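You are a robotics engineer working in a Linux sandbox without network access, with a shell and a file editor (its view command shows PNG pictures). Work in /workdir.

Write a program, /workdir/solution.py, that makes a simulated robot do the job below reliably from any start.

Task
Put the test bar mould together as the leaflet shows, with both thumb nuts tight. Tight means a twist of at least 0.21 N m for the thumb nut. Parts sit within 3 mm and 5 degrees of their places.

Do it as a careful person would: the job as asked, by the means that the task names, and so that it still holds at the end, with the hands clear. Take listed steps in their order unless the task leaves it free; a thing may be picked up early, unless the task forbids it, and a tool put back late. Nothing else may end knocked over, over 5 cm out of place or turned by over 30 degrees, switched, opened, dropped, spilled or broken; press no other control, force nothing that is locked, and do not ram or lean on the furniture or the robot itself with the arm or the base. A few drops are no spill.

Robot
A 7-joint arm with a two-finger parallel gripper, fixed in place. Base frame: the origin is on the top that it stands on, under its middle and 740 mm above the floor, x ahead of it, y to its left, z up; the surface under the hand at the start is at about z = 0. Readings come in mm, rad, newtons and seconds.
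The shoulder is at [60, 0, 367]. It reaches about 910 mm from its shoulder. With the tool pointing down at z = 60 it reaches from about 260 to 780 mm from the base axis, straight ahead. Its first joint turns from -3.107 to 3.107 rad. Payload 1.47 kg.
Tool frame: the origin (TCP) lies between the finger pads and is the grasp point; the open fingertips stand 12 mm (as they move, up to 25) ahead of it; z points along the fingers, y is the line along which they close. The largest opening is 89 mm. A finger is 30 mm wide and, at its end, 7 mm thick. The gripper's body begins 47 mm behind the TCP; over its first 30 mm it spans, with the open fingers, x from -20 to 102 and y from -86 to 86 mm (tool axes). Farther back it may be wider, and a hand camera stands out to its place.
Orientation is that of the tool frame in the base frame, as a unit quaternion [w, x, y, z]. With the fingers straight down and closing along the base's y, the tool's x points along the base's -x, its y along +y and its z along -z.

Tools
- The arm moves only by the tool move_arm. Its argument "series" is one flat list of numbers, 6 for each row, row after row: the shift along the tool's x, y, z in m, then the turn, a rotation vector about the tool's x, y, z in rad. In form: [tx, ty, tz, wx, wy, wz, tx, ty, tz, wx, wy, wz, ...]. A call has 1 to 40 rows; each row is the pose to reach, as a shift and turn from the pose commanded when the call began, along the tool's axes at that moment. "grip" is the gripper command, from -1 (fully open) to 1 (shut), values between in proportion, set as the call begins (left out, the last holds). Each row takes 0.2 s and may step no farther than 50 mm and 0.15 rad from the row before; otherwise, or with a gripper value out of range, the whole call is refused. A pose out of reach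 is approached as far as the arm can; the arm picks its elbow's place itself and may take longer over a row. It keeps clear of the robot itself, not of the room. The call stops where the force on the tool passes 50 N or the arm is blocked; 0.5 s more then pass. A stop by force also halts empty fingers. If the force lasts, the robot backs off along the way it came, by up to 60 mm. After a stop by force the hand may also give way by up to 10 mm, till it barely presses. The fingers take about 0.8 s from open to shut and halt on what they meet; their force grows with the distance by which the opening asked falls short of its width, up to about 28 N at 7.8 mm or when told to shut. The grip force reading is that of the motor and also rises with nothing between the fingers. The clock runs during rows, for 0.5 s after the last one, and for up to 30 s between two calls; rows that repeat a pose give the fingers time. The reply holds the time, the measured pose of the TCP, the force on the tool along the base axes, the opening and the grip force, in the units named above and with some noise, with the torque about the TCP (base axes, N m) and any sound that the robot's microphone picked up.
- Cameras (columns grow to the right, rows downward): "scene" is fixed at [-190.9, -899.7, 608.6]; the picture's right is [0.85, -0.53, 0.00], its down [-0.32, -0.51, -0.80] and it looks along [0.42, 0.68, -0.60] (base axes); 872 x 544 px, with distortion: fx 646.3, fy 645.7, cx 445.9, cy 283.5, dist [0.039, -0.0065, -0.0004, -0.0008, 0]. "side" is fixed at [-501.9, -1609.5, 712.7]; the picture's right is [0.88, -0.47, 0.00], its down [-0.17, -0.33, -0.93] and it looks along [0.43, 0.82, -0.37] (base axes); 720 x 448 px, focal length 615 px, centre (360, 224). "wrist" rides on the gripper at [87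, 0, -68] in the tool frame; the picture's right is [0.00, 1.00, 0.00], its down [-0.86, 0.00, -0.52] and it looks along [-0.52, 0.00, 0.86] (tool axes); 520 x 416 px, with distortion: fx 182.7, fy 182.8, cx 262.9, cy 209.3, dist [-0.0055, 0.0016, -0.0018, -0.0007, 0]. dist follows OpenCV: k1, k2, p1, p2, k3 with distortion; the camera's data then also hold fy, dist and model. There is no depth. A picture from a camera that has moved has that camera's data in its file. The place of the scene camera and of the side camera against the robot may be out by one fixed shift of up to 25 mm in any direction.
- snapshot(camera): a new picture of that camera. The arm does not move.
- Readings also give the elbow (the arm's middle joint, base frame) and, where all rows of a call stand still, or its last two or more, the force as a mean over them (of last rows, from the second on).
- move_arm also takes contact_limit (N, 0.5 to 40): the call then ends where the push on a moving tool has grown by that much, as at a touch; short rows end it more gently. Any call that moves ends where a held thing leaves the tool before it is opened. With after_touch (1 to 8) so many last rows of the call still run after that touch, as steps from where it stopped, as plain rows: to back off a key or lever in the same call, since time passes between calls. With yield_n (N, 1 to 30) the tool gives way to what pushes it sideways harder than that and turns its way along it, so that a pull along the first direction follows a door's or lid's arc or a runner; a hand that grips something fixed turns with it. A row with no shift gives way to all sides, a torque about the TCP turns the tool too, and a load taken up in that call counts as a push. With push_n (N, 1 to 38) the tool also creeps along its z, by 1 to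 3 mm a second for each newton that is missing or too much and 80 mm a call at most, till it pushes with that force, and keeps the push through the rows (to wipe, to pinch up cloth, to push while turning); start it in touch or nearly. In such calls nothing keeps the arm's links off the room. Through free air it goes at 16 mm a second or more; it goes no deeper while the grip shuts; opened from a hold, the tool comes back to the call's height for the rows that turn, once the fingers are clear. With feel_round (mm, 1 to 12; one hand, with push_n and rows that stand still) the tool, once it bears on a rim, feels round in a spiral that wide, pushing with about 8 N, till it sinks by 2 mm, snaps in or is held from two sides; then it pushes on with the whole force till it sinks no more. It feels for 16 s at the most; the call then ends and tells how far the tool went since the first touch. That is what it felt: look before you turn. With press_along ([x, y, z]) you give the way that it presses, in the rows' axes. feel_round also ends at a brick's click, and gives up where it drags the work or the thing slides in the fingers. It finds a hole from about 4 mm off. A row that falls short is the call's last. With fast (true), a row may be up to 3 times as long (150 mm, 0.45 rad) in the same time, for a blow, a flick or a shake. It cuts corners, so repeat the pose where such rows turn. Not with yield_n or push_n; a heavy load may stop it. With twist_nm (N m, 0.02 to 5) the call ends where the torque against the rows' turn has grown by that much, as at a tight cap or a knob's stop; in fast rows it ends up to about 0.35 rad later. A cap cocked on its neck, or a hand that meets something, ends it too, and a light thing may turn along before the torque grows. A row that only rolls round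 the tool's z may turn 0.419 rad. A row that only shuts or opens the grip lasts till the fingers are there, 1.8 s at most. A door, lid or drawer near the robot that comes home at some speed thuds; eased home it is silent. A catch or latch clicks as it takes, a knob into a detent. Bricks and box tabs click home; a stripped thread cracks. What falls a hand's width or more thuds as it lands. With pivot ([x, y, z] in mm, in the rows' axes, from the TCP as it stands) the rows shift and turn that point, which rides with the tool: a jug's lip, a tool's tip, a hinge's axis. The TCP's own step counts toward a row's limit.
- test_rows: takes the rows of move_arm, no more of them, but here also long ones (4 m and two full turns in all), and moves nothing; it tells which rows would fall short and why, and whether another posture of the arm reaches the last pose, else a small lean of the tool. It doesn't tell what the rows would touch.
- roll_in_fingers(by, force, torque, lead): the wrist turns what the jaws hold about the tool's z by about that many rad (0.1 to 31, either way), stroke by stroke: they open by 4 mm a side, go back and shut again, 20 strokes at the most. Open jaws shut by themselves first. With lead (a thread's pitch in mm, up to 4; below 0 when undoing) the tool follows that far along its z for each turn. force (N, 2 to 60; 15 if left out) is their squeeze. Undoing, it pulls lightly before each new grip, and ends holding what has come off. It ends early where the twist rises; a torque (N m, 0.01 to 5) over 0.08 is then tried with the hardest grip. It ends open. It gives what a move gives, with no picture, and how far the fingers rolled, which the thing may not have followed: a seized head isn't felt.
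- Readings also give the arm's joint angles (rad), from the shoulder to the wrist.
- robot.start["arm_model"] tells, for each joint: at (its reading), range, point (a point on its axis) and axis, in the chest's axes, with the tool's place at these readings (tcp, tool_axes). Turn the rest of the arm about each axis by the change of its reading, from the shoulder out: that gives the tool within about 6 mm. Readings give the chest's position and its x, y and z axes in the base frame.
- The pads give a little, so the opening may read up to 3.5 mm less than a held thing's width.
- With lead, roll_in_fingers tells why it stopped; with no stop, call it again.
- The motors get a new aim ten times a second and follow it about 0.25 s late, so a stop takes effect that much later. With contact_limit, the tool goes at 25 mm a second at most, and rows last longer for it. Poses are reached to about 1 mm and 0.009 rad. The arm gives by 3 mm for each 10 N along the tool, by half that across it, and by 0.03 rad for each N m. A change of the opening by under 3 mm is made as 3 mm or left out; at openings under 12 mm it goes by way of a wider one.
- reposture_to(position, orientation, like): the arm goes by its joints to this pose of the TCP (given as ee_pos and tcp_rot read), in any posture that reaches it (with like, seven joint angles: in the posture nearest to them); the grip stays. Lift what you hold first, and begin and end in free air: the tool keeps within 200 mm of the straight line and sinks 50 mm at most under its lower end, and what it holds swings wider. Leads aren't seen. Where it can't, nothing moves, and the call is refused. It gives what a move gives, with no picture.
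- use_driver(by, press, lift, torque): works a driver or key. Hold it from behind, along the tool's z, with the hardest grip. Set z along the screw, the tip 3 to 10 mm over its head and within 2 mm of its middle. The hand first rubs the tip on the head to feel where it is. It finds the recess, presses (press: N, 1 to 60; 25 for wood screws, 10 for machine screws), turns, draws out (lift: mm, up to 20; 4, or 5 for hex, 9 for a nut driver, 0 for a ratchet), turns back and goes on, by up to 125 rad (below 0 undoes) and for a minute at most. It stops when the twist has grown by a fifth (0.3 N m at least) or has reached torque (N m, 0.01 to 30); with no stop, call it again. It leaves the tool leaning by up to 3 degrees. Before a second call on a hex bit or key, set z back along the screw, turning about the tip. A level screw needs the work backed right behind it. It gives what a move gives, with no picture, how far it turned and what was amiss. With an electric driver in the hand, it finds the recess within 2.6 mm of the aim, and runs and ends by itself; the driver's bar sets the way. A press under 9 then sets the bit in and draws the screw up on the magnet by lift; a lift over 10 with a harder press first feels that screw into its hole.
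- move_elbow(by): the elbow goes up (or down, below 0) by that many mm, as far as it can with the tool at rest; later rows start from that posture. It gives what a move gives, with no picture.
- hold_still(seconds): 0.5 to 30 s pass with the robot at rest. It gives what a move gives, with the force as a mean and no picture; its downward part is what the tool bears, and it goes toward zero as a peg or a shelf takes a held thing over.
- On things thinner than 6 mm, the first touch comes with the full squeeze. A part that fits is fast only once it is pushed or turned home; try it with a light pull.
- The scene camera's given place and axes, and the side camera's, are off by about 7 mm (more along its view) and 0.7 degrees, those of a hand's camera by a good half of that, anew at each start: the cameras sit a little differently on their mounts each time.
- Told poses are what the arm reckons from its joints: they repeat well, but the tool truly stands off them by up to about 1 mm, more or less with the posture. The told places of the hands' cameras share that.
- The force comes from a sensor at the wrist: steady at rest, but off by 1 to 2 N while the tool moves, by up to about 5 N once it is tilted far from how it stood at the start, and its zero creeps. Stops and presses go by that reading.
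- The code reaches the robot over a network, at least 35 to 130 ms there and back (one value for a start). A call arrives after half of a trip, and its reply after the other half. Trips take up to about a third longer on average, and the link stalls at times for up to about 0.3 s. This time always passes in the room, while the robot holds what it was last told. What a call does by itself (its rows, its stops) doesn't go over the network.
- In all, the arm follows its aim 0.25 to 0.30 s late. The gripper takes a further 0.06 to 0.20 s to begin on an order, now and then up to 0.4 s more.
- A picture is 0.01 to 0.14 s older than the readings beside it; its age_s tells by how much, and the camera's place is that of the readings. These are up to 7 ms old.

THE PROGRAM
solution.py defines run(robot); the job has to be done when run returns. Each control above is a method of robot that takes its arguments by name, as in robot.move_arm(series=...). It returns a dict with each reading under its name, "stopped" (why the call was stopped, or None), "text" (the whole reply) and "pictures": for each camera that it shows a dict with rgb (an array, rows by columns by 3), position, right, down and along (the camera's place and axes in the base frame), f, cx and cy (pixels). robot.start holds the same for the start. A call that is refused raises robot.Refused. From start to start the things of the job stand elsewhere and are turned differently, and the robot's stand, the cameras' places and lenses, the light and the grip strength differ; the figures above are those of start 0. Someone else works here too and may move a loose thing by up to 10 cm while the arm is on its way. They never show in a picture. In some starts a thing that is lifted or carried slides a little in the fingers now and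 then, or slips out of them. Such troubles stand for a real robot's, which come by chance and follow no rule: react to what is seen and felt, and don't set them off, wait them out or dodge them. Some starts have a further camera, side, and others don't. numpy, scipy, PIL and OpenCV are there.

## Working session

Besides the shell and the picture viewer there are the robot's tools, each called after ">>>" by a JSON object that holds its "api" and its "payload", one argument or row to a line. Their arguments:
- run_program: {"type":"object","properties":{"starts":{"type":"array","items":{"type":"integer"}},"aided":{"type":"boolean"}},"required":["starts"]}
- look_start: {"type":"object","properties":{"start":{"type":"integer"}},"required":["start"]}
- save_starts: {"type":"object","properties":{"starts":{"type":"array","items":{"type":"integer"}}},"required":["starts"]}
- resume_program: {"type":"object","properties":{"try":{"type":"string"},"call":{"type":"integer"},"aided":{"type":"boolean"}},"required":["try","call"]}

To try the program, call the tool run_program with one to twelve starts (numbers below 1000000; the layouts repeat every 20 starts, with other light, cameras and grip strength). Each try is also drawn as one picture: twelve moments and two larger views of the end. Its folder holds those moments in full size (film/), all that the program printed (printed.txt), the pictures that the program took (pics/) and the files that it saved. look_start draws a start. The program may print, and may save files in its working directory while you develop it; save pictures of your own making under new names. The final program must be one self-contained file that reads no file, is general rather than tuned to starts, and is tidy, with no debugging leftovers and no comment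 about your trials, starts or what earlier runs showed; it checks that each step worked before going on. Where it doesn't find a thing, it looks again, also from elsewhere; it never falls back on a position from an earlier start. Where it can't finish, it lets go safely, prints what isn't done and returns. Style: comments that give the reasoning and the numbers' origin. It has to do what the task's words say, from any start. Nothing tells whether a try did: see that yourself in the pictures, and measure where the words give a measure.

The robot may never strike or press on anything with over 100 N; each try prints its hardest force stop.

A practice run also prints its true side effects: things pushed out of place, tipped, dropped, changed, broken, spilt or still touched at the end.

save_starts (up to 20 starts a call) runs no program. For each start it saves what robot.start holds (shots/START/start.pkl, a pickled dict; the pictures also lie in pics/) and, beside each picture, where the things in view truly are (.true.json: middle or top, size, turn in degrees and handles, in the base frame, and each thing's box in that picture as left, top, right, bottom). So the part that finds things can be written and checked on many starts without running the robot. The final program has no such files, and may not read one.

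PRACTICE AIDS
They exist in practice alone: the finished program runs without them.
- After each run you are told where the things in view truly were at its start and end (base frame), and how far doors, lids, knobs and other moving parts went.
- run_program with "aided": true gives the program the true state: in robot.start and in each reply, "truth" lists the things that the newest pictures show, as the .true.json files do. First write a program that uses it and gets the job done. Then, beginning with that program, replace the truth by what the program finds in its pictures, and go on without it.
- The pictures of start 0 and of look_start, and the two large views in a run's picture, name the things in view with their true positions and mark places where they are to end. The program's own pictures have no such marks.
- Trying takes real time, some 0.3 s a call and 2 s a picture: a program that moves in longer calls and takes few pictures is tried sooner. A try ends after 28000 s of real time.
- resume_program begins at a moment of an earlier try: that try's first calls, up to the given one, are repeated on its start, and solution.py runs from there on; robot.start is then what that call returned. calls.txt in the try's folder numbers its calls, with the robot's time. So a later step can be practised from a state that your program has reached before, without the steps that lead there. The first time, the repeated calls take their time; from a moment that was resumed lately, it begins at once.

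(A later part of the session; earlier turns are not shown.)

```bash
cd /workdir && cat src/a_*.py src/b_*.py
```

```text
"""Put the test bar mould together in the leaflet's order: end bars, dividers,
stop blocks, clamp straps, thumb nuts.

Every part is found in the hand camera's pictures by fitting its known edges.
Before a part goes in, it and the mould are measured in one picture, so the
errors of arm and camera cancel; it is then lowered under a force limit.
Lengths are in mm, angles in rad, poses are 4 x 4 matrices in the base frame.
"""
import collections
import contextlib
import copy
import functools
import heapq
import itertools
import math

import cv2
import numpy as np
from scipy.sparse import csr_matrix
from scipy.sparse.csgraph import dijkstra
from scipy.spatial import cKDTree
from scipy.spatial.distance import cdist
from scipy.spatial.transform import Rotation

PI = math.pi


class Setback(Exception):
    """A step did not work; it can be tried again after a new look."""


# ------------------------------------------------------------------ geometry

def pose(x=0.0, y=0.0, z=0.0, yaw=0.0):
    c, s = math.cos(yaw), math.sin(yaw)
    return np.array([[c, -s, 0, x], [s, c, 0, y], [0, 0, 1, z], [0, 0, 0, 1.0]])


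def twist(six):
    """The pose of a shift (first three) and a rotation vector (last three)."""
    out = np.eye(4)
    out[:3, :3] = Rotation.from_rotvec(six[3:]).as_matrix()
    out[:3, 3] = six[:3]
    return out


def tilted(pitch, roll=0.0):
    """A turn about x, then one about y, which takes the +x end down."""
    return twist([0, 0, 0, 0, pitch, 0]) @ twist([0, 0, 0, roll, 0, 0])


def untwist(frame):
    return np.r_[frame[:3, 3], Rotation.from_matrix(frame[:3, :3]).as_rotvec()]


def inverse(frame):
    return np.linalg.inv(frame)


def carry(frame, points):
    return np.asarray(points, float) @ frame[:3, :3].T + frame[:3, 3]


def shifted(frame, x=0.0, y=0.0, z=0.0):
    return pose(x, y, z) @ frame


def heading(frame):
    return math.atan2(frame[1, 0], frame[0, 0])


def levelled(frame):
    return pose(*frame[:3, 3], heading(frame))


def distance(a, b):
    return float(np.linalg.norm(a[:3, 3] - b[:3, 3]))


def angle_between(a, b):
    return float(np.linalg.norm(untwist(inverse(a) @ b)[3:]))


def blend(a, b, share):
    return a @ twist(untwist(inverse(a) @ b) * share)


def steps_through(poses, length, turn):
    """The poses after the first, with more between them, at most a length and a turn apart."""
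    out = []
    for a, b in zip(poses, poses[1:]):
        count = max(1, math.ceil(max(distance(a, b) / length, angle_between(a, b) / turn)))
        out += [blend(a, b, k / count) for k in range(1, count + 1)]
    return out


def pointing_down(x, y, z, yaw, pitch=0.0):
    """Tool pose with the camera towards yaw; pitch above 0 raises the camera
    and swings the fingertips to its side."""
    return pose(x, y, z, yaw) @ np.diag([1.0, -1, -1, 1]) @ tilted(pitch)


def boxes(*spans):
    """Boxes (x0, x1, y0, y1, z0, z1) as matrices that map the cube [-1, 1]^3
    onto them, so that `frame @ boxes` moves them."""
    spans = np.array(spans, float).reshape(-1, 3, 2)
    out = np.tile(np.eye(4), (len(spans), 1, 1))
    out[:, range(3), range(3)] = np.abs(spans[..., 1] - spans[..., 0]) / 2
    out[:, :3, 3] = spans.mean(2)
    return out


def joined(*groups):
    return np.concatenate([boxes(), *groups])


def clearance(first, second, enough=30.0):
    """The least gap between two sets of boxes, by separating axes."""
    offset = first[:, None, :3, 3] - second[None, :, :3, 3]
    size_a, size_b = (np.linalg.norm(g[:, :3, :3], axis=(1, 2)) for g in (first, second))
    i, j = np.nonzero(np.linalg.norm(offset, axis=2) < size_a[:, None] + size_b + enough)
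    if not len(i):
        return enough
    a, b = first[i, :3, :3].transpose(0, 2, 1), second[j, :3, :3].transpose(0, 2, 1)
    axes = np.concatenate([a, b, np.cross(a[:, :, None], b[:, None]).reshape(-1, 9, 3) + 1e-9], 1)
    axes /= np.linalg.norm(axes, axis=2, keepdims=True)
    reach = np.abs(axes @ np.concatenate([a, b], 1).transpose(0, 2, 1)).sum(2)
    gaps = np.abs(axes @ offset[i, j][..., None])[..., 0] - reach
    return min(enough, float(gaps.max(1).min()))


def distances(points, solids):
    """How far each of an array of points is from the nearest of some boxes."""
    sizes = np.linalg.norm(solids[:, :3, :3], axis=1)
    local = np.einsum('bij,...bi->...bj', solids[:, :3, :3], points[..., None, :] - solids[:, :3, 3]) / sizes
    return np.linalg.norm(np.maximum(0, np.abs(local) - sizes), axis=-1).min(-1)


def hidden(eye, points, solids, spare=1.5):
    """Which points lie behind a box; the last `spare` mm of a sight line are
    left out, so that a box does not hide its own visible edges."""
    if not len(solids) or not len(points):
        return np.zeros(len(points), bool)
    if len(points) > 2000:  # in pieces, to spare memory
        return np.concatenate([hidden(eye, points[k:k + 2000], solids, spare) for k in range(0, len(points), 2000)])
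    to_cube = np.linalg.inv(solids)
    sight = points - eye
    start = (to_cube[:, :3, :3] @ eye + to_cube[:, :3, 3])[..., None]
    way = to_cube[:, :3, :3] @ sight.T + 1e-12
    low, high = (-0.995 - start) / way, (0.995 - start) / way
    enter, leave = np.minimum(low, high).max(1), np.maximum(low, high).min(1)
    return ((enter < leave) & (leave > 0) & (enter < 1 - spare / np.linalg.norm(sight, axis=1))).any(0)


def lowest(solids):
    return float((solids[:, 2, 3] - np.abs(solids[:, 2, :3]).sum(1)).min())


def highest(solids):
    return float((solids[:, 2, 3] + np.abs(solids[:, 2, :3]).sum(1)).max(initial=0))


def overlap(solids, others):
    """The share of the first of some boxes that lies inside other boxes."""
    points = carry(solids[0], list(itertools.product(np.linspace(-0.9, 0.9, 10), *[np.linspace(-0.8, 0.8, 5)] * 2)))
    return np.any([np.abs(carry(inverse(box), points)).max(1) < 1 for box in others], 0).mean()


def at_height(tool, carried, height):
    """The tool pose moved up or down till the lowest thing it carries is at a height."""
    return shifted(tool, z=height - lowest(tool @ carried))


def show(a): return '(%.1f,%.1f,%.1f|%.1f)' % (*a[:3, 3], math.degrees(heading(a)))  #dev
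def six(a): return '[%.2f %.2f %.2f|%.3f %.3f %.3f]' % tuple(untwist(a))  #dev

# ----------------------------------------------------------------- the robot

SHOULDER = np.array([60.0, 0.0, 367.0])
# Link lengths as robot.start["arm_model"] gives them: shoulder to elbow, elbow
# to wrist, wrist to TCP, each in the frame of the joint before it.
UPPER_ARM = np.array([52.5, 0.0, 293.0])
FOREARM = np.array([-77.5, 0.0, 342.5])
WRIST_TO_TCP = np.array([-76.0, 0.0, 247.0])
# The stand's slab overhangs the table, and a post rises from its back corner.
SLAB = boxes((-140, 139, -131, 218, 68, 100))
POST_AT = np.array([-105.0, 185.0])
FOREARM_BOX = boxes((-130, -25, -55, 55, 0, 392))
FOREARM_AXIS = np.linspace(FOREARM * [1, 0, 0.25], FOREARM, 4)
FULL_OPENING = 89.0
# The opening may read this much less than a held thing's width.
PAD_GIVE = 3.5
# The gripper's outline in the tool frame, as test_rows reckons with it.
BODY = boxes((-24, 24, -52, 52, -72, -47), (-38, 38, -53, 53, -160, -72),
             (-56, -38, -18, 18, -128, -72), (-48, 48, -48, 48, -295, -160))
CAMERA = boxes((68, 109, -16, 16, -105, -60), (38, 90, -8, 8, -130, -85))


def tip_ahead(opening):
    """How far the fingertips stand ahead of the TCP: they swing on 55 mm links,
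    from 12 mm when fully open to 25 mm."""
    return math.sqrt(55 ** 2 - (opening / 2 - 9) ** 2) - 30.0


def finger_boxes(opening):
    half, tip, spans = opening / 2, tip_ahead(opening), []
    for side in (-1, 1):
        spans += [(-15, 15, side * half, side * (half + 8), tip - 7, tip),
                  (-15, 15, side * half, side * (half + 13), -10, tip - 7),
                  (-15, 15, side * half, side * (half + 21), -20, -10),
                  (-17, 17, side * half * 0.8, side * (40 + 0.27 * opening), -30, -20),
                  (-17, 17, side * half * 0.6, side * (55 + 0.38 * opening), -100, -30)]
    return boxes(*spans)


def hand_boxes(*openings):
    return joined(BODY, CAMERA, *map(finger_boxes, openings))


def stand_boxes(tool):
    """The slab, and the arm's round column as a box that faces the tool."""
    towards = math.atan2(tool[1, 3], tool[0, 3] - SHOULDER[0])
    return joined(SLAB, pose(*SHOULDER[:2], 0, towards) @ boxes((-60, 66, -52, 52, 100, 440)))


def about(axis, angles):
    """Rotation matrices about y (axis 1) or z (axis 2) for an array of angles."""
    angles = np.asarray(angles, float)
    i, j = (axis + 1) % 3, (axis + 2) % 3
    out = np.zeros(angles.shape + (3, 3))
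    out[..., axis, axis] = 1
    out[..., i, i] = out[..., j, j] = np.cos(angles)
    out[..., j, i] = np.sin(angles)
    out[..., i, j] = -np.sin(angles)
    return out


def forward(q):
    """Poses of the tool and of the forearm (at the elbow) for rows of joint angles."""
    upper = about(2, q[:, 0]) @ about(1, q[:, 1]) @ about(2, q[:, 2])
    fore = upper @ about(1, q[:, 3])
    wrist = fore @ about(2, q[:, 4]) @ about(1, q[:, 5])
    tool, forearm = np.tile(np.eye(4), (2, len(q), 1, 1))
    forearm[:, :3, :3], forearm[:, :3, 3] = fore, SHOULDER + upper @ UPPER_ARM
    tool[:, :3, :3] = wrist @ about(2, q[:, 6] + PI)
    tool[:, :3, 3] = forearm[:, :3, 3] + fore @ FOREARM + wrist @ WRIST_TO_TCP
    return tool, forearm


def postures(tool, limits, fixtures):
    """All postures that reach a tool pose with the forearm clear of some fixtures, and a cost
    for each. The last joint is the free one: given its angle, the other six follow in closed form."""
    q7 = np.arange(limits[6, 0], limits[6, 1], 0.02)
    wrist = tool[:3, :3] @ about(2, -q7 - PI)
    span = tool[:3, 3] - wrist @ WRIST_TO_TCP - SHOULDER
    upper_len, fore_len = np.linalg.norm(UPPER_ARM), np.linalg.norm(FOREARM)
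    bend = ((span ** 2).sum(1) - upper_len ** 2 - fore_len ** 2) / (2 * upper_len * fore_len)
    q4 = np.arccos(np.clip(bend, -1, 1)) + math.acos(UPPER_ARM @ FOREARM / (upper_len * fore_len))
    in_fore = about(1, -q4) @ UPPER_ARM + FOREARM
    in_wrist = np.einsum('nij,ni->nj', wrist, span)
    sine = -in_wrist[:, 1] / in_fore[:, 0]
    real = (np.abs(bend) < 1) & (np.abs(sine) < 1)
    found = []
    for q5 in (np.arcsin(np.clip(sine, -1, 1)), PI - np.arcsin(np.clip(sine, -1, 1))):
        q6 = (np.arctan2(in_fore[:, 0] * np.cos(q5), in_fore[:, 2])
              - np.arctan2(in_wrist[:, 0], in_wrist[:, 2]))
        upper = wrist @ about(1, -q6) @ about(2, -q5) @ about(1, -q4)
        for sign in (1, -1):
            found.append(np.c_[np.arctan2(sign * upper[:, 1, 2], sign * upper[:, 0, 2]),
                               sign * np.arccos(np.clip(upper[:, 2, 2], -1, 1)),
                               np.arctan2(sign * upper[:, 2, 1], -sign * upper[:, 2, 0]),
                               q4, q5, q6, q7][real])
    q = (np.concatenate(found) + PI) % (2 * PI) - PI
    room = np.minimum(q - limits[:, 0], limits[:, 1] - q)
    q, room = q[room.min(1) > 0.045], room[room.min(1) > 0.045]
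    forearms = forward(q)[1]
    elbow = forearms[:, :3, 3]
    to_fixtures = distances(elbow[:, None] + FOREARM_AXIS @ forearms[:, :3, :3].transpose(0, 2, 1), fixtures).min(1)
    bulge = SHOULDER + 75 * np.c_[-np.sin(q[:, 0]), np.cos(q[:, 0]), np.zeros(len(q))]
    housing = carry(tool, [(0, 0, z) for z in (-130, -210, -290)])
    to_housing = np.linalg.norm(bulge[:, None] - housing, axis=2).min(1)
    # Wanted: room in every joint, little twist, the shoulder's bulge away from the
    # wrist, room for the forearm (60 mm thick round its axis, 100 at its motors), and
    # the elbow high, clear of the post and not swung back (a wall may be near).
    cost = (np.maximum(0, 1 - room / [0.3, 0.3, 0.3, 0.15, 0.3, 0.3, 0.35]) ** 2 @ [3, 3, 3, 10, 3, 3, 3]
            + 0.5 * q[:, 2] ** 2 + 0.08 * q[:, 4] ** 2 + (np.maximum(0, 180 - to_housing) / 22) ** 2
            + (np.maximum(0, 120 - to_fixtures) / 18) ** 2 + (np.maximum(0, 430 - elbow[:, 2]) / 70) ** 2
            + (np.maximum(0, 190 - np.linalg.norm(elbow[:, :2] - POST_AT, axis=1)) / 40) ** 2
            + 3 * np.maximum(0, -q[:, 1] - 0.5) ** 2 + 4 * np.maximum(0, 0.45 - q[:, 3]) + 1.5 * (q[:, 5] < 0))
    usable = (cost < cost.min(initial=math.inf) + 15) & (to_fixtures > 60)
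    return q[usable], cost[usable]


def postures_along(tools, limits, fixtures):
    """The postures for the first of some tool poses, each with the highest cost that
    it meets in going straight on through the others. On a straight line the robot
    moves its joints as little as it can, so each step leads to the nearest posture."""
    first, cost = postures(tools[0], limits, fixtures)
    q = first
    for tool in steps_through(tools, 28, 0.4):
        further, strain = postures(tool, limits, fixtures)
        if not len(further) or not len(first):
            return first[:0], cost[:0]
        leaps = cdist(q, further)
        nearest = leaps.argmin(1)
        # A leap means a singular posture or a joint at its end.
        q, cost = further[nearest], np.maximum(cost, strain[nearest] + (np.maximum(0, leaps.min(1) - 0.45) / 0.18) ** 2)
    return first, cost


def sweep(start, end):
    return np.linspace(start, end, int(np.abs(end - start).max() / 0.08) + 3)


def thinned(q, cost, spacing, most):
    """The cheapest of some postures that lie a spacing apart, and their costs."""
    chosen, left = [], cost.copy()
    while len(chosen) < most and (left < math.inf).any():
        chosen.append(left.argmin())
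        left[np.abs(q - q[chosen[-1]]).max(1) < spacing] = math.inf
    return q[chosen], cost[chosen]


class Trip:
    """Finds a way through free air, as joint sweeps from posture to posture. Close to
    its column the arm is folded tight and can't turn the wrist over, so the way may
    have to lead out and back. In case a load slips, it is kept level, low and over the table."""

    # What a radian of each joint counts for in a way's length.
    WEIGHTS = np.array([1.2, 1.2, 0.8, 1.0, 0.7, 0.8, 0.4])

    def __init__(self, arm, obstacles):
        self.arm, self.obstacles, self.carried, self.loaded = arm, obstacles, arm.carried(), len(arm.load) > 0
        self.refused, self.random = np.zeros((0, 7)), np.random.default_rng(0)

    def gap(self, tool):
        return clearance(tool @ self.carried, joined(self.obstacles, stand_boxes(tool)), 12)

    def overhang(self, tool):
        """How far the tool is outside the area that is known to be table."""
        return -cv2.pointPolygonTest(self.arm.table, tool[:2, 3].tolist(), True) if self.loaded else 0

    def clear(self, tools):
        """Whether a path of tool poses keeps 8 mm off everything, or as far as at its
        ends. From an end that seems to be inside something, it has 40 mm to get out."""
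        needs = np.full(len(tools), 8.0)
        for end in tools[[0, -1]]:
            gap, away = self.gap(end), np.linalg.norm(tools[:, :3, 3] - end[:3, 3], axis=1)
            needs = np.minimum(needs, gap - 1 + max(0, -gap) * away / 40)
        return all(self.gap(tool) > need for tool, need in zip(tools[1:-1], needs[1:-1]))

    def passable(self, start, end):
        path = sweep(start, end)
        tools, forearms = forward(path)
        lean, height = np.arccos(np.clip(-tools[:, 2, 2], -1, 1)), tools[:, 2, 3]
        overhang = np.maximum(0, [self.overhang(tool) for tool in tools])
        limits = (0.2, 40, 20) if self.loaded else (0.7, 200, 1)
        return (all(values.max() < values[[0, -1]].max() + limit for values, limit in zip((lean, height, overhang), limits))
                and cdist(path[1:], self.refused, "chebyshev").min(initial=1) > 0.15
                and clearance(forearms @ FOREARM_BOX, self.obstacles, 1) > 0 and self.clear(tools))

    def stations(self, goal, count, spread):
        """Postures scattered round the way to a goal, and their costs."""
        ends = [self.arm.aim, goal]
        tilts = [inverse(levelled(end)) @ end for end in ends]
        polar = np.array([(math.hypot(x, y), math.atan2(y, x), lowest(end @ self.carried))
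                          for end in ends for x, y in [end[:2, 3] - SHOULDER[:2]]])
        for share, yaw, noise in zip(*self.random.random((2, count)), self.random.normal(0, spread, (count, 3))):
            radius, bearing, height = (1 - share) * polar[0] + share * polar[1]
            place = pose(*SHOULDER[:2], 0, bearing) @ pose(radius + noise[0] + spread / 2, noise[1], 0, 2 * PI * yaw)
            lift = abs(noise[2]) / (4 if self.loaded else 1)
            tool = at_height(place @ blend(*tilts, share), self.carried, height + lift)
            if self.overhang(tool) < 20 and self.gap(tool) > 10:
                q, cost = thinned(*postures(tool, self.arm.limits, self.arm.fixtures), 0.6, 8)
                yield from zip(q, cost + self.loaded * lift / 15)

    def shortest(self, q, cost, ends):
        """The best path from the first of some postures to one of the next `ends`, or
        None. A sweep between neighbours is checked only when a path needs it."""
        near = cKDTree(q * self.WEIGHTS).query(q * self.WEIGHTS, min(22, len(q)))[1]
        pairs = np.vstack([np.c_[np.repeat(near[:, 0], near.shape[1]), near.ravel()], [(0, k + 1) for k in range(ends)]])
        first, second = np.unique(np.sort(pairs), axis=0).T
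        lengths = 0.1 + np.linalg.norm((q[first] - q[second]) * self.WEIGHTS, axis=1) * (1 + 0.1 * (cost[first] + cost[second]))
        graph, passed = csr_matrix((lengths, (first, second)), (len(q), len(q))), set()
        for _ in range(200):
            totals, before = dijkstra(graph, directed=False, indices=0, return_predecessors=True)
            path = [1 + np.argmin((totals + 2 * cost)[1:ends + 1])]
            if totals[path[0]] == math.inf:
                break
            while path[0]:
                path.insert(0, before[path[0]])
            for edge in (tuple(sorted(pair)) for pair in zip(path, path[1:])):
                if edge not in passed and not self.passable(*q[list(edge)]):
                    graph[edge] = math.inf
                    break
                passed.add(edge)
            else:
                return list(q[path])
        return None

    def plan(self, line):
        """The postures to go through to the start of a line of poses, or None. The
        search begins with direct sweeps to the best postures, and widens."""
        ends, strain = self.arm.choices(line)
        strain[cdist(ends, self.refused, "chebyshev").min(1, initial=1) < 0.2] = math.inf
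        ends, strain = thinned(ends, strain, 0.35, 16)
        stations = []
        for count, spread, leeway in ((0, 0, 0.7), (80, 35, 1.5), (160, 70, 3), (320, 120, 6)) if len(ends) else ():
            stations += self.stations(line[0], count, spread)
            good = [pair for pair in zip(ends, strain) if pair[1] < strain[0] + leeway]
            path = self.shortest(*map(np.array, zip((self.arm.joints, 0.0), *good, *stations)), len(good))
            if path:
                # Corners are cut where a longer sweep is clear too.
                kept = [0]
                while kept[-1] < len(path) - 1:
                    kept.append(next(k for k in range(len(path) - 1, 0, -1)
                                     if k == kept[-1] + 1 or self.passable(path[kept[-1]], path[k])))
                if count: print('trip', count, len(path), len(kept), '%.1f' % (strain[np.abs(ends - path[-1]).sum(1).argmin()] - strain[0]))  #dev
                return [path[k] for k in kept[1:]]
        return None


class Arm:
    """Moves in the base frame. `aim` is the pose last commanded, `tool` the one read,
    `load` the boxes of what is held, in the tool frame, and `width` its width.
    `shunned` lists postures from which the arm could not go on. `table` is the
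    outline of what is known to be table, `fixtures` the boxes that the forearm may meet."""

    def __init__(self, robot):
        self.robot = robot
        self.limits = np.array(robot.start["arm_model"]["range"], float)
        self.load, self.width, self.shunned, self.table, self.fixtures = boxes(), 0.0, [], None, SLAB
        self.read(robot.start)
        self.aim = self.tool

    def read(self, reply):
        self.tool = np.eye(4)
        self.tool[:3, :3] = Rotation.from_quat(np.roll(reply["tcp_rot"], -1)).as_matrix()
        self.tool[:3, 3] = reply["ee_pos"]
        self.joints = np.array(reply["joint angles"], float)
        self.force = np.array(reply["force"], float)
        self.torque = np.array(reply["torque"], float)
        self.opening = reply["finger_gap"]
        self.stopped = reply["stopped"]
        self.text = reply["text"]  #dev
        if self.has_lost_load():
            self.aim = self.tool
            raise Setback("the part has left the fingers")

    def has_lost_load(self):
        return self.opening < self.width - PAD_GIVE

    def carried(self):
        return joined(hand_boxes(self.opening), self.load)

    def series(self, rows):
        units = [1e-3, 1e-3, 1e-3, 1, 1, 1]
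        return [float(v) for row in rows for v in untwist(inverse(self.aim) @ row) * units]

    def move(self, *goals, step=30.0, turn=0.13, opening=None, **options):
        """Straight lines through the goals, a step or a turn every 0.2 s; True if
        nothing stopped the call."""
        rows = steps_through([self.aim, *goals], step, turn)
        if opening is not None:
            options["grip"] = float(np.clip(1 - 2 * opening / FULL_OPENING, -1, 1))
        # A call's rows are turns from its start, which have to keep under half a turn.
        most = min(36, int(3.1 / turn))
        while rows:
            now, rows = rows[:most], rows[most:]
            self.read(self.robot.move_arm(series=self.series(now), **options))
            if self.stopped:
                self.aim = self.aim_after_stop(now[-1])
                return False
            self.aim = now[-1]
            # A row that falls short ends the call without a stop.
            if distance(self.aim, self.tool) > 6 or angle_between(self.aim, self.tool) > 0.05:
                print('SHORT', self.joints.round(2), self.text[self.text.find('elbow') + 27:][:150])  #dev
                # If instead it gave way to something, which takes 20 N, the aim stands.
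                if np.linalg.norm(self.force) < 12:
                    self.aim = self.tool
                    self.shunned.append(self.joints)
                raise Setback("the arm fell short of a pose")
        return True

    def aim_after_stop(self, goal):
        way = goal[:3, 3] - self.aim[:3, 3]
        if "row's line" not in self.stopped or np.linalg.norm(way) < 0.01:
            return self.tool
        return blend(self.aim, goal, way @ (self.tool[:3, 3] - self.aim[:3, 3]) / (way @ way))

    def grip(self, opening):
        self.move(self.aim, opening=opening)

    def feel(self, radius, push):
        """Press straight down and feel round for a hole."""
        self.read(self.robot.move_arm(series=[0.0] * 18, push_n=push, feel_round=radius,
                                      press_along=(-self.aim[2, :3]).tolist()))
        self.aim = self.tool

    def strain(self, *tools):
        """The cost of the best posture for going straight through some poses;
        infinite if one is out of reach."""
        return postures_along(tools, self.limits, self.fixtures)[1].min(initial=math.inf)

    def verdict(self, *goals):
        return self.robot.test_rows(series=self.series(goals))["text"]

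    def can_move(self, *goals):
        """The robot's own word on whether it gets there in straight lines."""
        return "every row is in reach" in self.verdict(*goals)

    def allows(self, tool):
        """Its word on whether some posture holds this pose clear of itself."""
        verdict = self.verdict(tool)
        return "every row is in reach" in verdict or "another posture" in verdict

    def choices(self, line):
        """The postures to begin a line of poses with, and their costs."""
        q, cost = postures_along(line, self.limits, self.fixtures)
        for joints in self.shunned:
            cost[np.abs(q - joints)[:, :6].max(1) < 0.6] += 6
        return q, cost

    def travel(self, obstacles, goal, *onward):
        """Go through free air, and arrive in a posture from which the arm can go
        straight on through the onward poses."""
        line, trip = [goal, *onward], Trip(self, obstacles)
        q, cost = self.choices(line)
        # A short way is gone straight, if the present posture is about as good as any.
        if (len(q) and distance(self.aim, goal) < 60 and angle_between(self.aim, goal) < 0.2
                and cost[np.linalg.norm(q - self.joints, axis=1).argmin()] < cost.min() + 2 and self.slide(trip, line)):
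            return
        for _ in range(8):
            path = trip.plan(line)
            if path is None:
                break
            if all(self.follow(trip, posture) for posture in path):
                if not onward or self.can_move(*onward):
                    return
                print('SHUN', self.joints.round(1), self.verdict(*onward)[30:130])  #dev
                self.shunned.append(self.joints)
                trip.refused = np.vstack([trip.refused, path[-1]])
            elif distance(self.aim, goal) < 120 and self.slide(trip, line):
                return
        print('joints', self.joints.round(2))  #dev
        raise Setback("no clear way to %s" % goal[:3, 3].round())

    def slide(self, trip, line):
        """Go straight to the start of a line, if that is clear and the robot says that it can go on."""
        tools = np.array([blend(self.aim, line[0], share) for share in np.linspace(0, 1, 9)])
        return trip.clear(tools) and self.can_move(*line) and self.move(line[0], step=15)

    def follow(self, trip, posture):
        """Sweep to a posture in pieces, so that the robot keeps to the way that was
        checked; False if it refuses one. With a load, it takes no piece that tips
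        the tool by over 0.35 rad. A piece lasts about a second, so loaded ones are
        kept to 55 mm: a part that falls at that pace doesn't tumble far."""
        path = np.linspace(self.joints, posture, 200)
        tools = forward(path)[0]
        tipping, length = (np.linalg.norm(np.diff(row, axis=0), axis=1) for row in (tools[:, 2, :3], tools[:, :3, 3]))
        pace = np.abs((path[1] - path[0]) * Trip.WEIGHTS).max() / (0.6 if trip.loaded else 1.5)
        progress = np.cumsum(np.maximum(np.maximum(tipping / 0.3, pace), trip.loaded * length / 55))
        count = math.ceil(progress[-1])
        for k in [*np.searchsorted(progress, progress[-1] * np.arange(1, count) / count) + 1, -1]:
            try:
                self.go(tools[k], path[k])
            except self.robot.Refused:
                trip.refused = np.vstack([trip.refused, path[k]])
                return False
        return True

    def go(self, goal, posture):
        turn = np.roll(Rotation.from_matrix(goal[:3, :3]).as_quat(), 1)
        self.read(self.robot.reposture_to(position=goal[:3, 3].tolist(), orientation=turn.tolist(),
                                          like=posture.tolist()))
        self.aim = self.tool if self.stopped else goal
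        if self.stopped:
            raise Setback("stopped on the way: %s" % self.stopped)
```

```bash
cd /workdir && cat src/c_*.py
```

```text
# ----------------------------------------------------------------- the parts
# Sizes were measured in the hand camera's pictures. A part's frame has its
# origin in the middle of its underside and x along its length.

PLATE_TOP = 18.0
BAR_HEIGHT = 22.0
STUD_X = 77.0
DOWEL_Y = 62.0
SLOT_PITCH = 26.0
SHORT_PINS = ((40.0, -39.0), (15.0, -13.0), (-10.0, 13.0))
STUD_TOP, DOWEL_TOP, SHORT_PIN_TOP = 65.0, 53.0, 32.0
STRAP_TOP = 50.0
# A nut slips over its stud till it is this far above the strap; there its M6 thread begins.
THREAD_LENGTH, THREAD_PITCH = 6.0, 1.0
HOLDER_FLOOR, HOLDER_PITCH = 11.5, 32.0


def line(start, end, depth=0.0, spacing=4.0):
    """Edge samples, as rows of place, direction and the depth of the side face below."""
    start, way = np.array(start, float), np.subtract(end, start, dtype=float)
    length = np.linalg.norm(way)
    count = max(2, round(length / spacing))
    margin = min(2.0, length * 0.36) / length
    shares = np.linspace(margin, 1 - margin, count)[:, None]
    return np.c_[start + shares * way, np.tile(way / length, (count, 1)), np.full(count, depth)]


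def ring(x, y, z, radius, count=14, depth=0.0):
    a = np.arange(count) * 2 * PI / count
    return np.c_[x + radius * np.cos(a), y + radius * np.sin(a), np.full(count, z),
                 -np.sin(a), np.cos(a), np.zeros(count), np.full(count, depth)]


def outline(corners, z, depth, spacing=4.0):
    """The edges of a top face, counter-clockwise, so that outside is to their right."""
    return np.vstack([line((*a, z), (*b, z), depth, spacing)
                      for a, b in zip(corners, corners[1:] + corners[:1])])


def oblong(x, y):
    return [(-x, -y), (x, -y), (x, y), (-x, y)]


def uprights(x, y, low, high, spacing=4.0):
    return np.vstack([line((*c, low), (*c, high), 0, spacing) for c in oblong(x, y)])


def three_holes(z, radius):
    return np.vstack([ring(x, 0, z, radius) for x in (-DOWEL_Y, 0, DOWEL_Y)])


def moved(edges, frame):
    return np.c_[carry(frame, edges[:, :3]), edges[:, 3:6] @ frame[:3, :3].T, edges[:, 6]]


class Shape:
    """A kind of thing. edges: what to see (the first group is searched for).
    solids: boxes to avoid. period: the turn after which it is the same again.
    colour: ranges for tint(). width, opening: the fingers on it and round it.
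    depths, offsets: where they may take it, below its top and off its middle."""

    def __init__(self, name, edges, solids, period, colour=None, width=0.0, opening=0.0, depths=(), offsets=()):
        self.name, self.edges, self.solids, self.period = name, np.vstack(edges), solids, period
        self.sketch = edges[0][::1 + len(edges[0]) // 80]
        self.radius = np.hypot(*self.sketch[:, :2].T).max()
        self.colour, self.width, self.opening, self.depths = colour, width, opening, depths
        self.offsets = [0] + [sign * offset for offset in offsets for sign in (1, -1)]
        self.length, self.height = 2 * solids[0, 0, 0], highest(solids[:1])
        self.kind, self.size = self, (max(self.length, width), width, self.height)

    def alike(self, places):
        """Some (cost, pose) places, each also with the turns that leave the shape the same."""
        return [(cost, at @ pose(yaw=k * self.period)) for cost, at in places for k in range(round(2 * PI / self.period))]


class Tipped(Shape):
    """A part that has fallen over. Held across its y, a quarter turn that takes its
    +x end down leaves it in the stance `onto`, whose frame in its own is `turn`.
    With `crosswise`, the fingers have to change sides there."""

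    def __init__(self, name, onto, period, depths, offsets=(), crosswise=False, marks=(), edges=None, solids=None):
        length, (width, height) = onto.size[2], onto.size[:2][::1 if crosswise else -1]
        x, y = length / 2, width / 2
        if edges is None:
            # The long parts' edges are slightly rounded, and so show 0.2 mm farther in.
            shown, spacing = ((x, y), 3) if onto.kind is BLOCK else ((x - 0.2, y - 0.2), 4)
            edges = [outline(oblong(*shown), height, height, spacing), *marks]
            if height > 15:
                edges += [outline(oblong(*shown), 0, 0), uprights(*shown, 0, height)]
            solids = boxes((-x, x, -y, y, 0, height))
        super().__init__(name, edges, solids, period, onto.colour, width, width + 11, depths, offsets)
        self.kind, self.onto, self.size = onto.kind, onto, (length, width, height)
        self.turn = pose(x, 0, height / 2) @ tilted(-PI / 2) @ pose(yaw=crosswise * PI / 2)


def assembled(parts):
    """The plate as one shape with the (shape, seat) parts that are in place. Only
    bars and straps sit snugly enough for their edges to tell where it is."""
    mould = copy.copy(PLATE)
    for shape, seat in parts:
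        mould.solids = joined(mould.solids, seat @ shape.solids)
        if shape in (BAR, STRAP):
            mould.edges = np.vstack([mould.edges, moved(shape.edges, seat)])
    return mould


def slotted_outline():
    corners = [(-74.8, -17), (74.8, -17), (74.8, 16.3)]
    for x in np.arange(2, -3, -1) * SLOT_PITCH:
        corners += [(x + 4.2, 16.3), (x + 4.2, 11), (x - 4.2, 11), (x - 4.2, 16.3)]
    return corners + [(-74.8, 16.3)]


def pin_boxes(places, top):
    return boxes(*[(x - 3, x + 3, y - 3, y + 3, PLATE_TOP, top) for x, y in places])


STUDS = [(x, 0) for x in (-STUD_X, STUD_X)]
DOWELS = list(itertools.product((-STUD_X, STUD_X), (-DOWEL_Y, DOWEL_Y)))
# Against the beige table, steel is a little blue; so are the dividers, and lighter too.
GREY, CREAM = ((-0.14, 0.03), (0.04, 0.25)), ((-0.14, 0.05), (0.0, 0.2), (0.0, 2))
BLUE, RED, BRASS = ((-2, -0.2), (0.3, 2)), ((0.45, 3), (-0.4, 0.3)), ((-0.08, 0.3), (-1.2, -0.2))
# Colours that tell a part by themselves: the hue (the angle from redder towards bluer), its
# spread and the least strength. The nearest other colour, the wooden holder's, has a hue of -0.9.
VIVID = {BLUE: (2.3, 0.5, 0.4), RED: (0.0, 0.45, 0.35), BRASS: (-1.5, 0.35, 0.27)}
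PLATE = Shape("base plate", [outline(oblong(105, 80), PLATE_TOP, PLATE_TOP)],
              joined(boxes((-105, 105, -80, 80, 0, PLATE_TOP)), pin_boxes(STUDS, STUD_TOP),
                     pin_boxes(DOWELS, DOWEL_TOP), pin_boxes(SHORT_PINS, SHORT_PIN_TOP)), PI, GREY)
BAR = Shape("end bar", [outline(slotted_outline(), BAR_HEIGHT, BAR_HEIGHT), three_holes(BAR_HEIGHT, 3.5)],
            boxes((-74.8, 74.8, -17, 16.3, 0, BAR_HEIGHT)), 2 * PI, GREY, 34, 46, (18, 12), (8, 16, 26, 40))
STRAP = Shape("clamp strap", [outline(oblong(74.8, 17), 10, 10), three_holes(10, 3.7)],
              boxes((-74.8, 74.8, -17, 17, 0, 10)), PI, BLUE, 34, 46, (8.3,), (8, 16, 26, 40, 55))
DIVIDER = Shape("divider", [outline(oblong(65, 2.9), 22, 22), uprights(65, 2.9, 5, 22, 6),
                            line((-65, -2, 0), (-65, 2, 0)), line((65, -2, 0), (65, 2, 0))],
                boxes((-65, 65, -2.9, 2.9, 0, 22)), PI, CREAM, 6, 15, (12, 7), (7, 21, 32, 45, 56))
BLOCK = Shape("stop block", [outline(oblong(9, 9), 38, 38, 3), outline(oblong(9, 9), 0, 0, 3), uprights(9, 9, 0, 38)],
              boxes((-9, 9, -9, 9, 0, 38)), PI / 2, RED, 18, 30, (13.5, 9, 28), (4, 7))
NUT = Shape("thumb nut", [ring(0, 0, 18, 13.5, 28, 12), ring(0, 0, 18, 3.2)],
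            boxes((-12, 12, -12, 12, 0, 18)), PI / 6, BRASS, 27, 40, (12, 16))
HOLDER = Shape("divider holder", [outline(oblong(50, 85), 19, 19)],
               boxes((-50, 50, -85, 85, 0, HOLDER_FLOOR), (-50, -40, -85, 85, 0, 19), (40, 50, -85, 85, 0, 19)), PI)
# Any straight edge in the room resembles one divider, but not the row in the holder.
IN_HOLDER = [pose(0, k * HOLDER_PITCH, HOLDER_FLOOR) for k in (0, -1, 1, -2, 2)]
ROW = Shape("row of dividers", [np.vstack([moved(edges, at) for at in IN_HOLDER]) for edges in (DIVIDER.sketch, DIVIDER.edges[len(DIVIDER.sketch):])],
            joined(*[at @ DIVIDER.solids for at in IN_HOLDER]), PI, CREAM)
# The leaflet is a 420 x 306 mm card that leans back at 60 degrees on a 193 mm
# foot; its origin is in the middle of its lower edge, y away from the reader.
LEAFLET_FACE = tilted(0, PI / 3)
LEAFLET_CORNERS = carry(LEAFLET_FACE, [(-210, 0, 0), (210, 0, 0), (210, 306, 0), (-210, 306, 0)])
LEAFLET = Shape("leaflet", [np.vstack([line(a, b, 0, 20 if a[2] == b[2] else 35) for a, b in
                                       zip(LEAFLET_CORNERS, np.roll(LEAFLET_CORNERS, 1, 0))])],
                joined(LEAFLET_FACE @ boxes((-210, 210, 0, 306, -3, 0)), boxes((-180, 180, 95, 195, 0, 150))),
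                2 * PI)


def on_its_side(shape):
    """The hand can't roll a long part about its length, so that takes two turns,
    by way of standing it on end."""
    on_end = Tipped(shape.name + " on end", shape, PI, [shape.length / 2 + more for more in (15, -5, -25)])
    return Tipped(shape.name + " on its side", on_end, PI, [min(shape.width, 20) - less for less in (1, 2, 3)],
                  (10, 20, 32, 45), crosswise=True)


def across(x, z, edges):
    """Level edges, stood up across a lying part's axis."""
    return moved(edges, pose(x, 0, z) @ tilted(PI / 2))


# A block's lower end shows by its hole, and by a seam 16 mm from it.
LYING_BLOCK = Tipped("lying stop block", BLOCK, 2 * PI, (16.5, 12, 8), (4, 8),
                     marks=[across(19, 9, ring(0, 0, 0, 3.3)), across(3, 9, outline(oblong(9, 9), 0, 0, 2))])
UPTURNED_BLOCK = Tipped("upturned stop block", LYING_BLOCK, PI / 2, (34, 26, 14), marks=[ring(0, 0, 38, 3.3)])
# A nut is a head, 27 by 12 mm, on a collar, 14 by 6 mm.
LYING_NUT = Tipped("thumb nut on its rim", NUT, 2 * PI, (23, 20), (3,),
                   edges=[np.vstack([across(x, 13.5, ring(0, 0, 0, r, round(2 * r))) for x, r in rings])
                          for rings in ([(-9, 13.5), (3, 13.5), (9, 7)], [(-9, 3.2), (9, 3.2)])],
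                   solids=boxes((-9, 3, -11, 11, 2.5, 24.5), (-9, 3, -3, 3, 0, 27), (3, 9, -6, 6, 7.5, 19.5)))
UPTURNED_NUT = Tipped("upturned thumb nut", LYING_NUT, PI / 6, (11, 9),
                      edges=[ring(0, 0, 12, 13.5, 28, 12), ring(0, 0, 18, 7, 14, 6), ring(0, 0, 18, 3.2)],
                      solids=boxes((-12, 12, -12, 12, 0, 12), (-6, 6, -6, 6, 12, 18)))
# The ways in which each kind can come to lie after a fall.
STANCES = {**{shape: [shape, on_its_side(shape)] for shape in (BAR, DIVIDER, STRAP)},
           BLOCK: [BLOCK, LYING_BLOCK, UPTURNED_BLOCK], NUT: [NUT, LYING_NUT, UPTURNED_NUT]}
# The pitch at which a stance can also rest: a nut leaning on its rim and collar.
LEANING = {LYING_NUT: [math.atan2(6, 6.5)]}
# Where else a thing may be when its outline fits roughly: the other way round, or
# the dividers with one edge taken for the other.
MISTAKES = {BAR: [pose(yaw=PI)], LYING_BLOCK: [pose(yaw=PI)], ROW: [pose(0, y) for y in (-6, -3, 3, 6)]}


class Part:
    """A thing at a pose."""

    def __init__(self, shape, at):
        self.shape, self.at = shape, at

    @property
    def solids(self):
        return self.at @ self.shape.solids


def solids_of(parts):
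    return joined(*[part.solids for part in parts])


def seats():
    """The leaflet's steps: each shape with its seats in the plate's frame. The
    bars' slots (their +y side) face the middle."""
    ends = [(STUD_X, PI / 2), (-STUD_X, -PI / 2)]
    on_bars = PLATE_TOP + BAR_HEIGHT
    return [(BAR, [pose(x, 0, PLATE_TOP, yaw) for x, yaw in ends]),
            (DIVIDER, [pose(0, k * SLOT_PITCH, PLATE_TOP) for k in range(-2, 3)]),
            (BLOCK, [pose(x, y, PLATE_TOP) for x, y in SHORT_PINS]),
            (STRAP, [pose(x, 0, on_bars, yaw) for x, yaw in ends]),
            (NUT, [pose(x, 0, STRAP_TOP) for x, _ in ends])]
```

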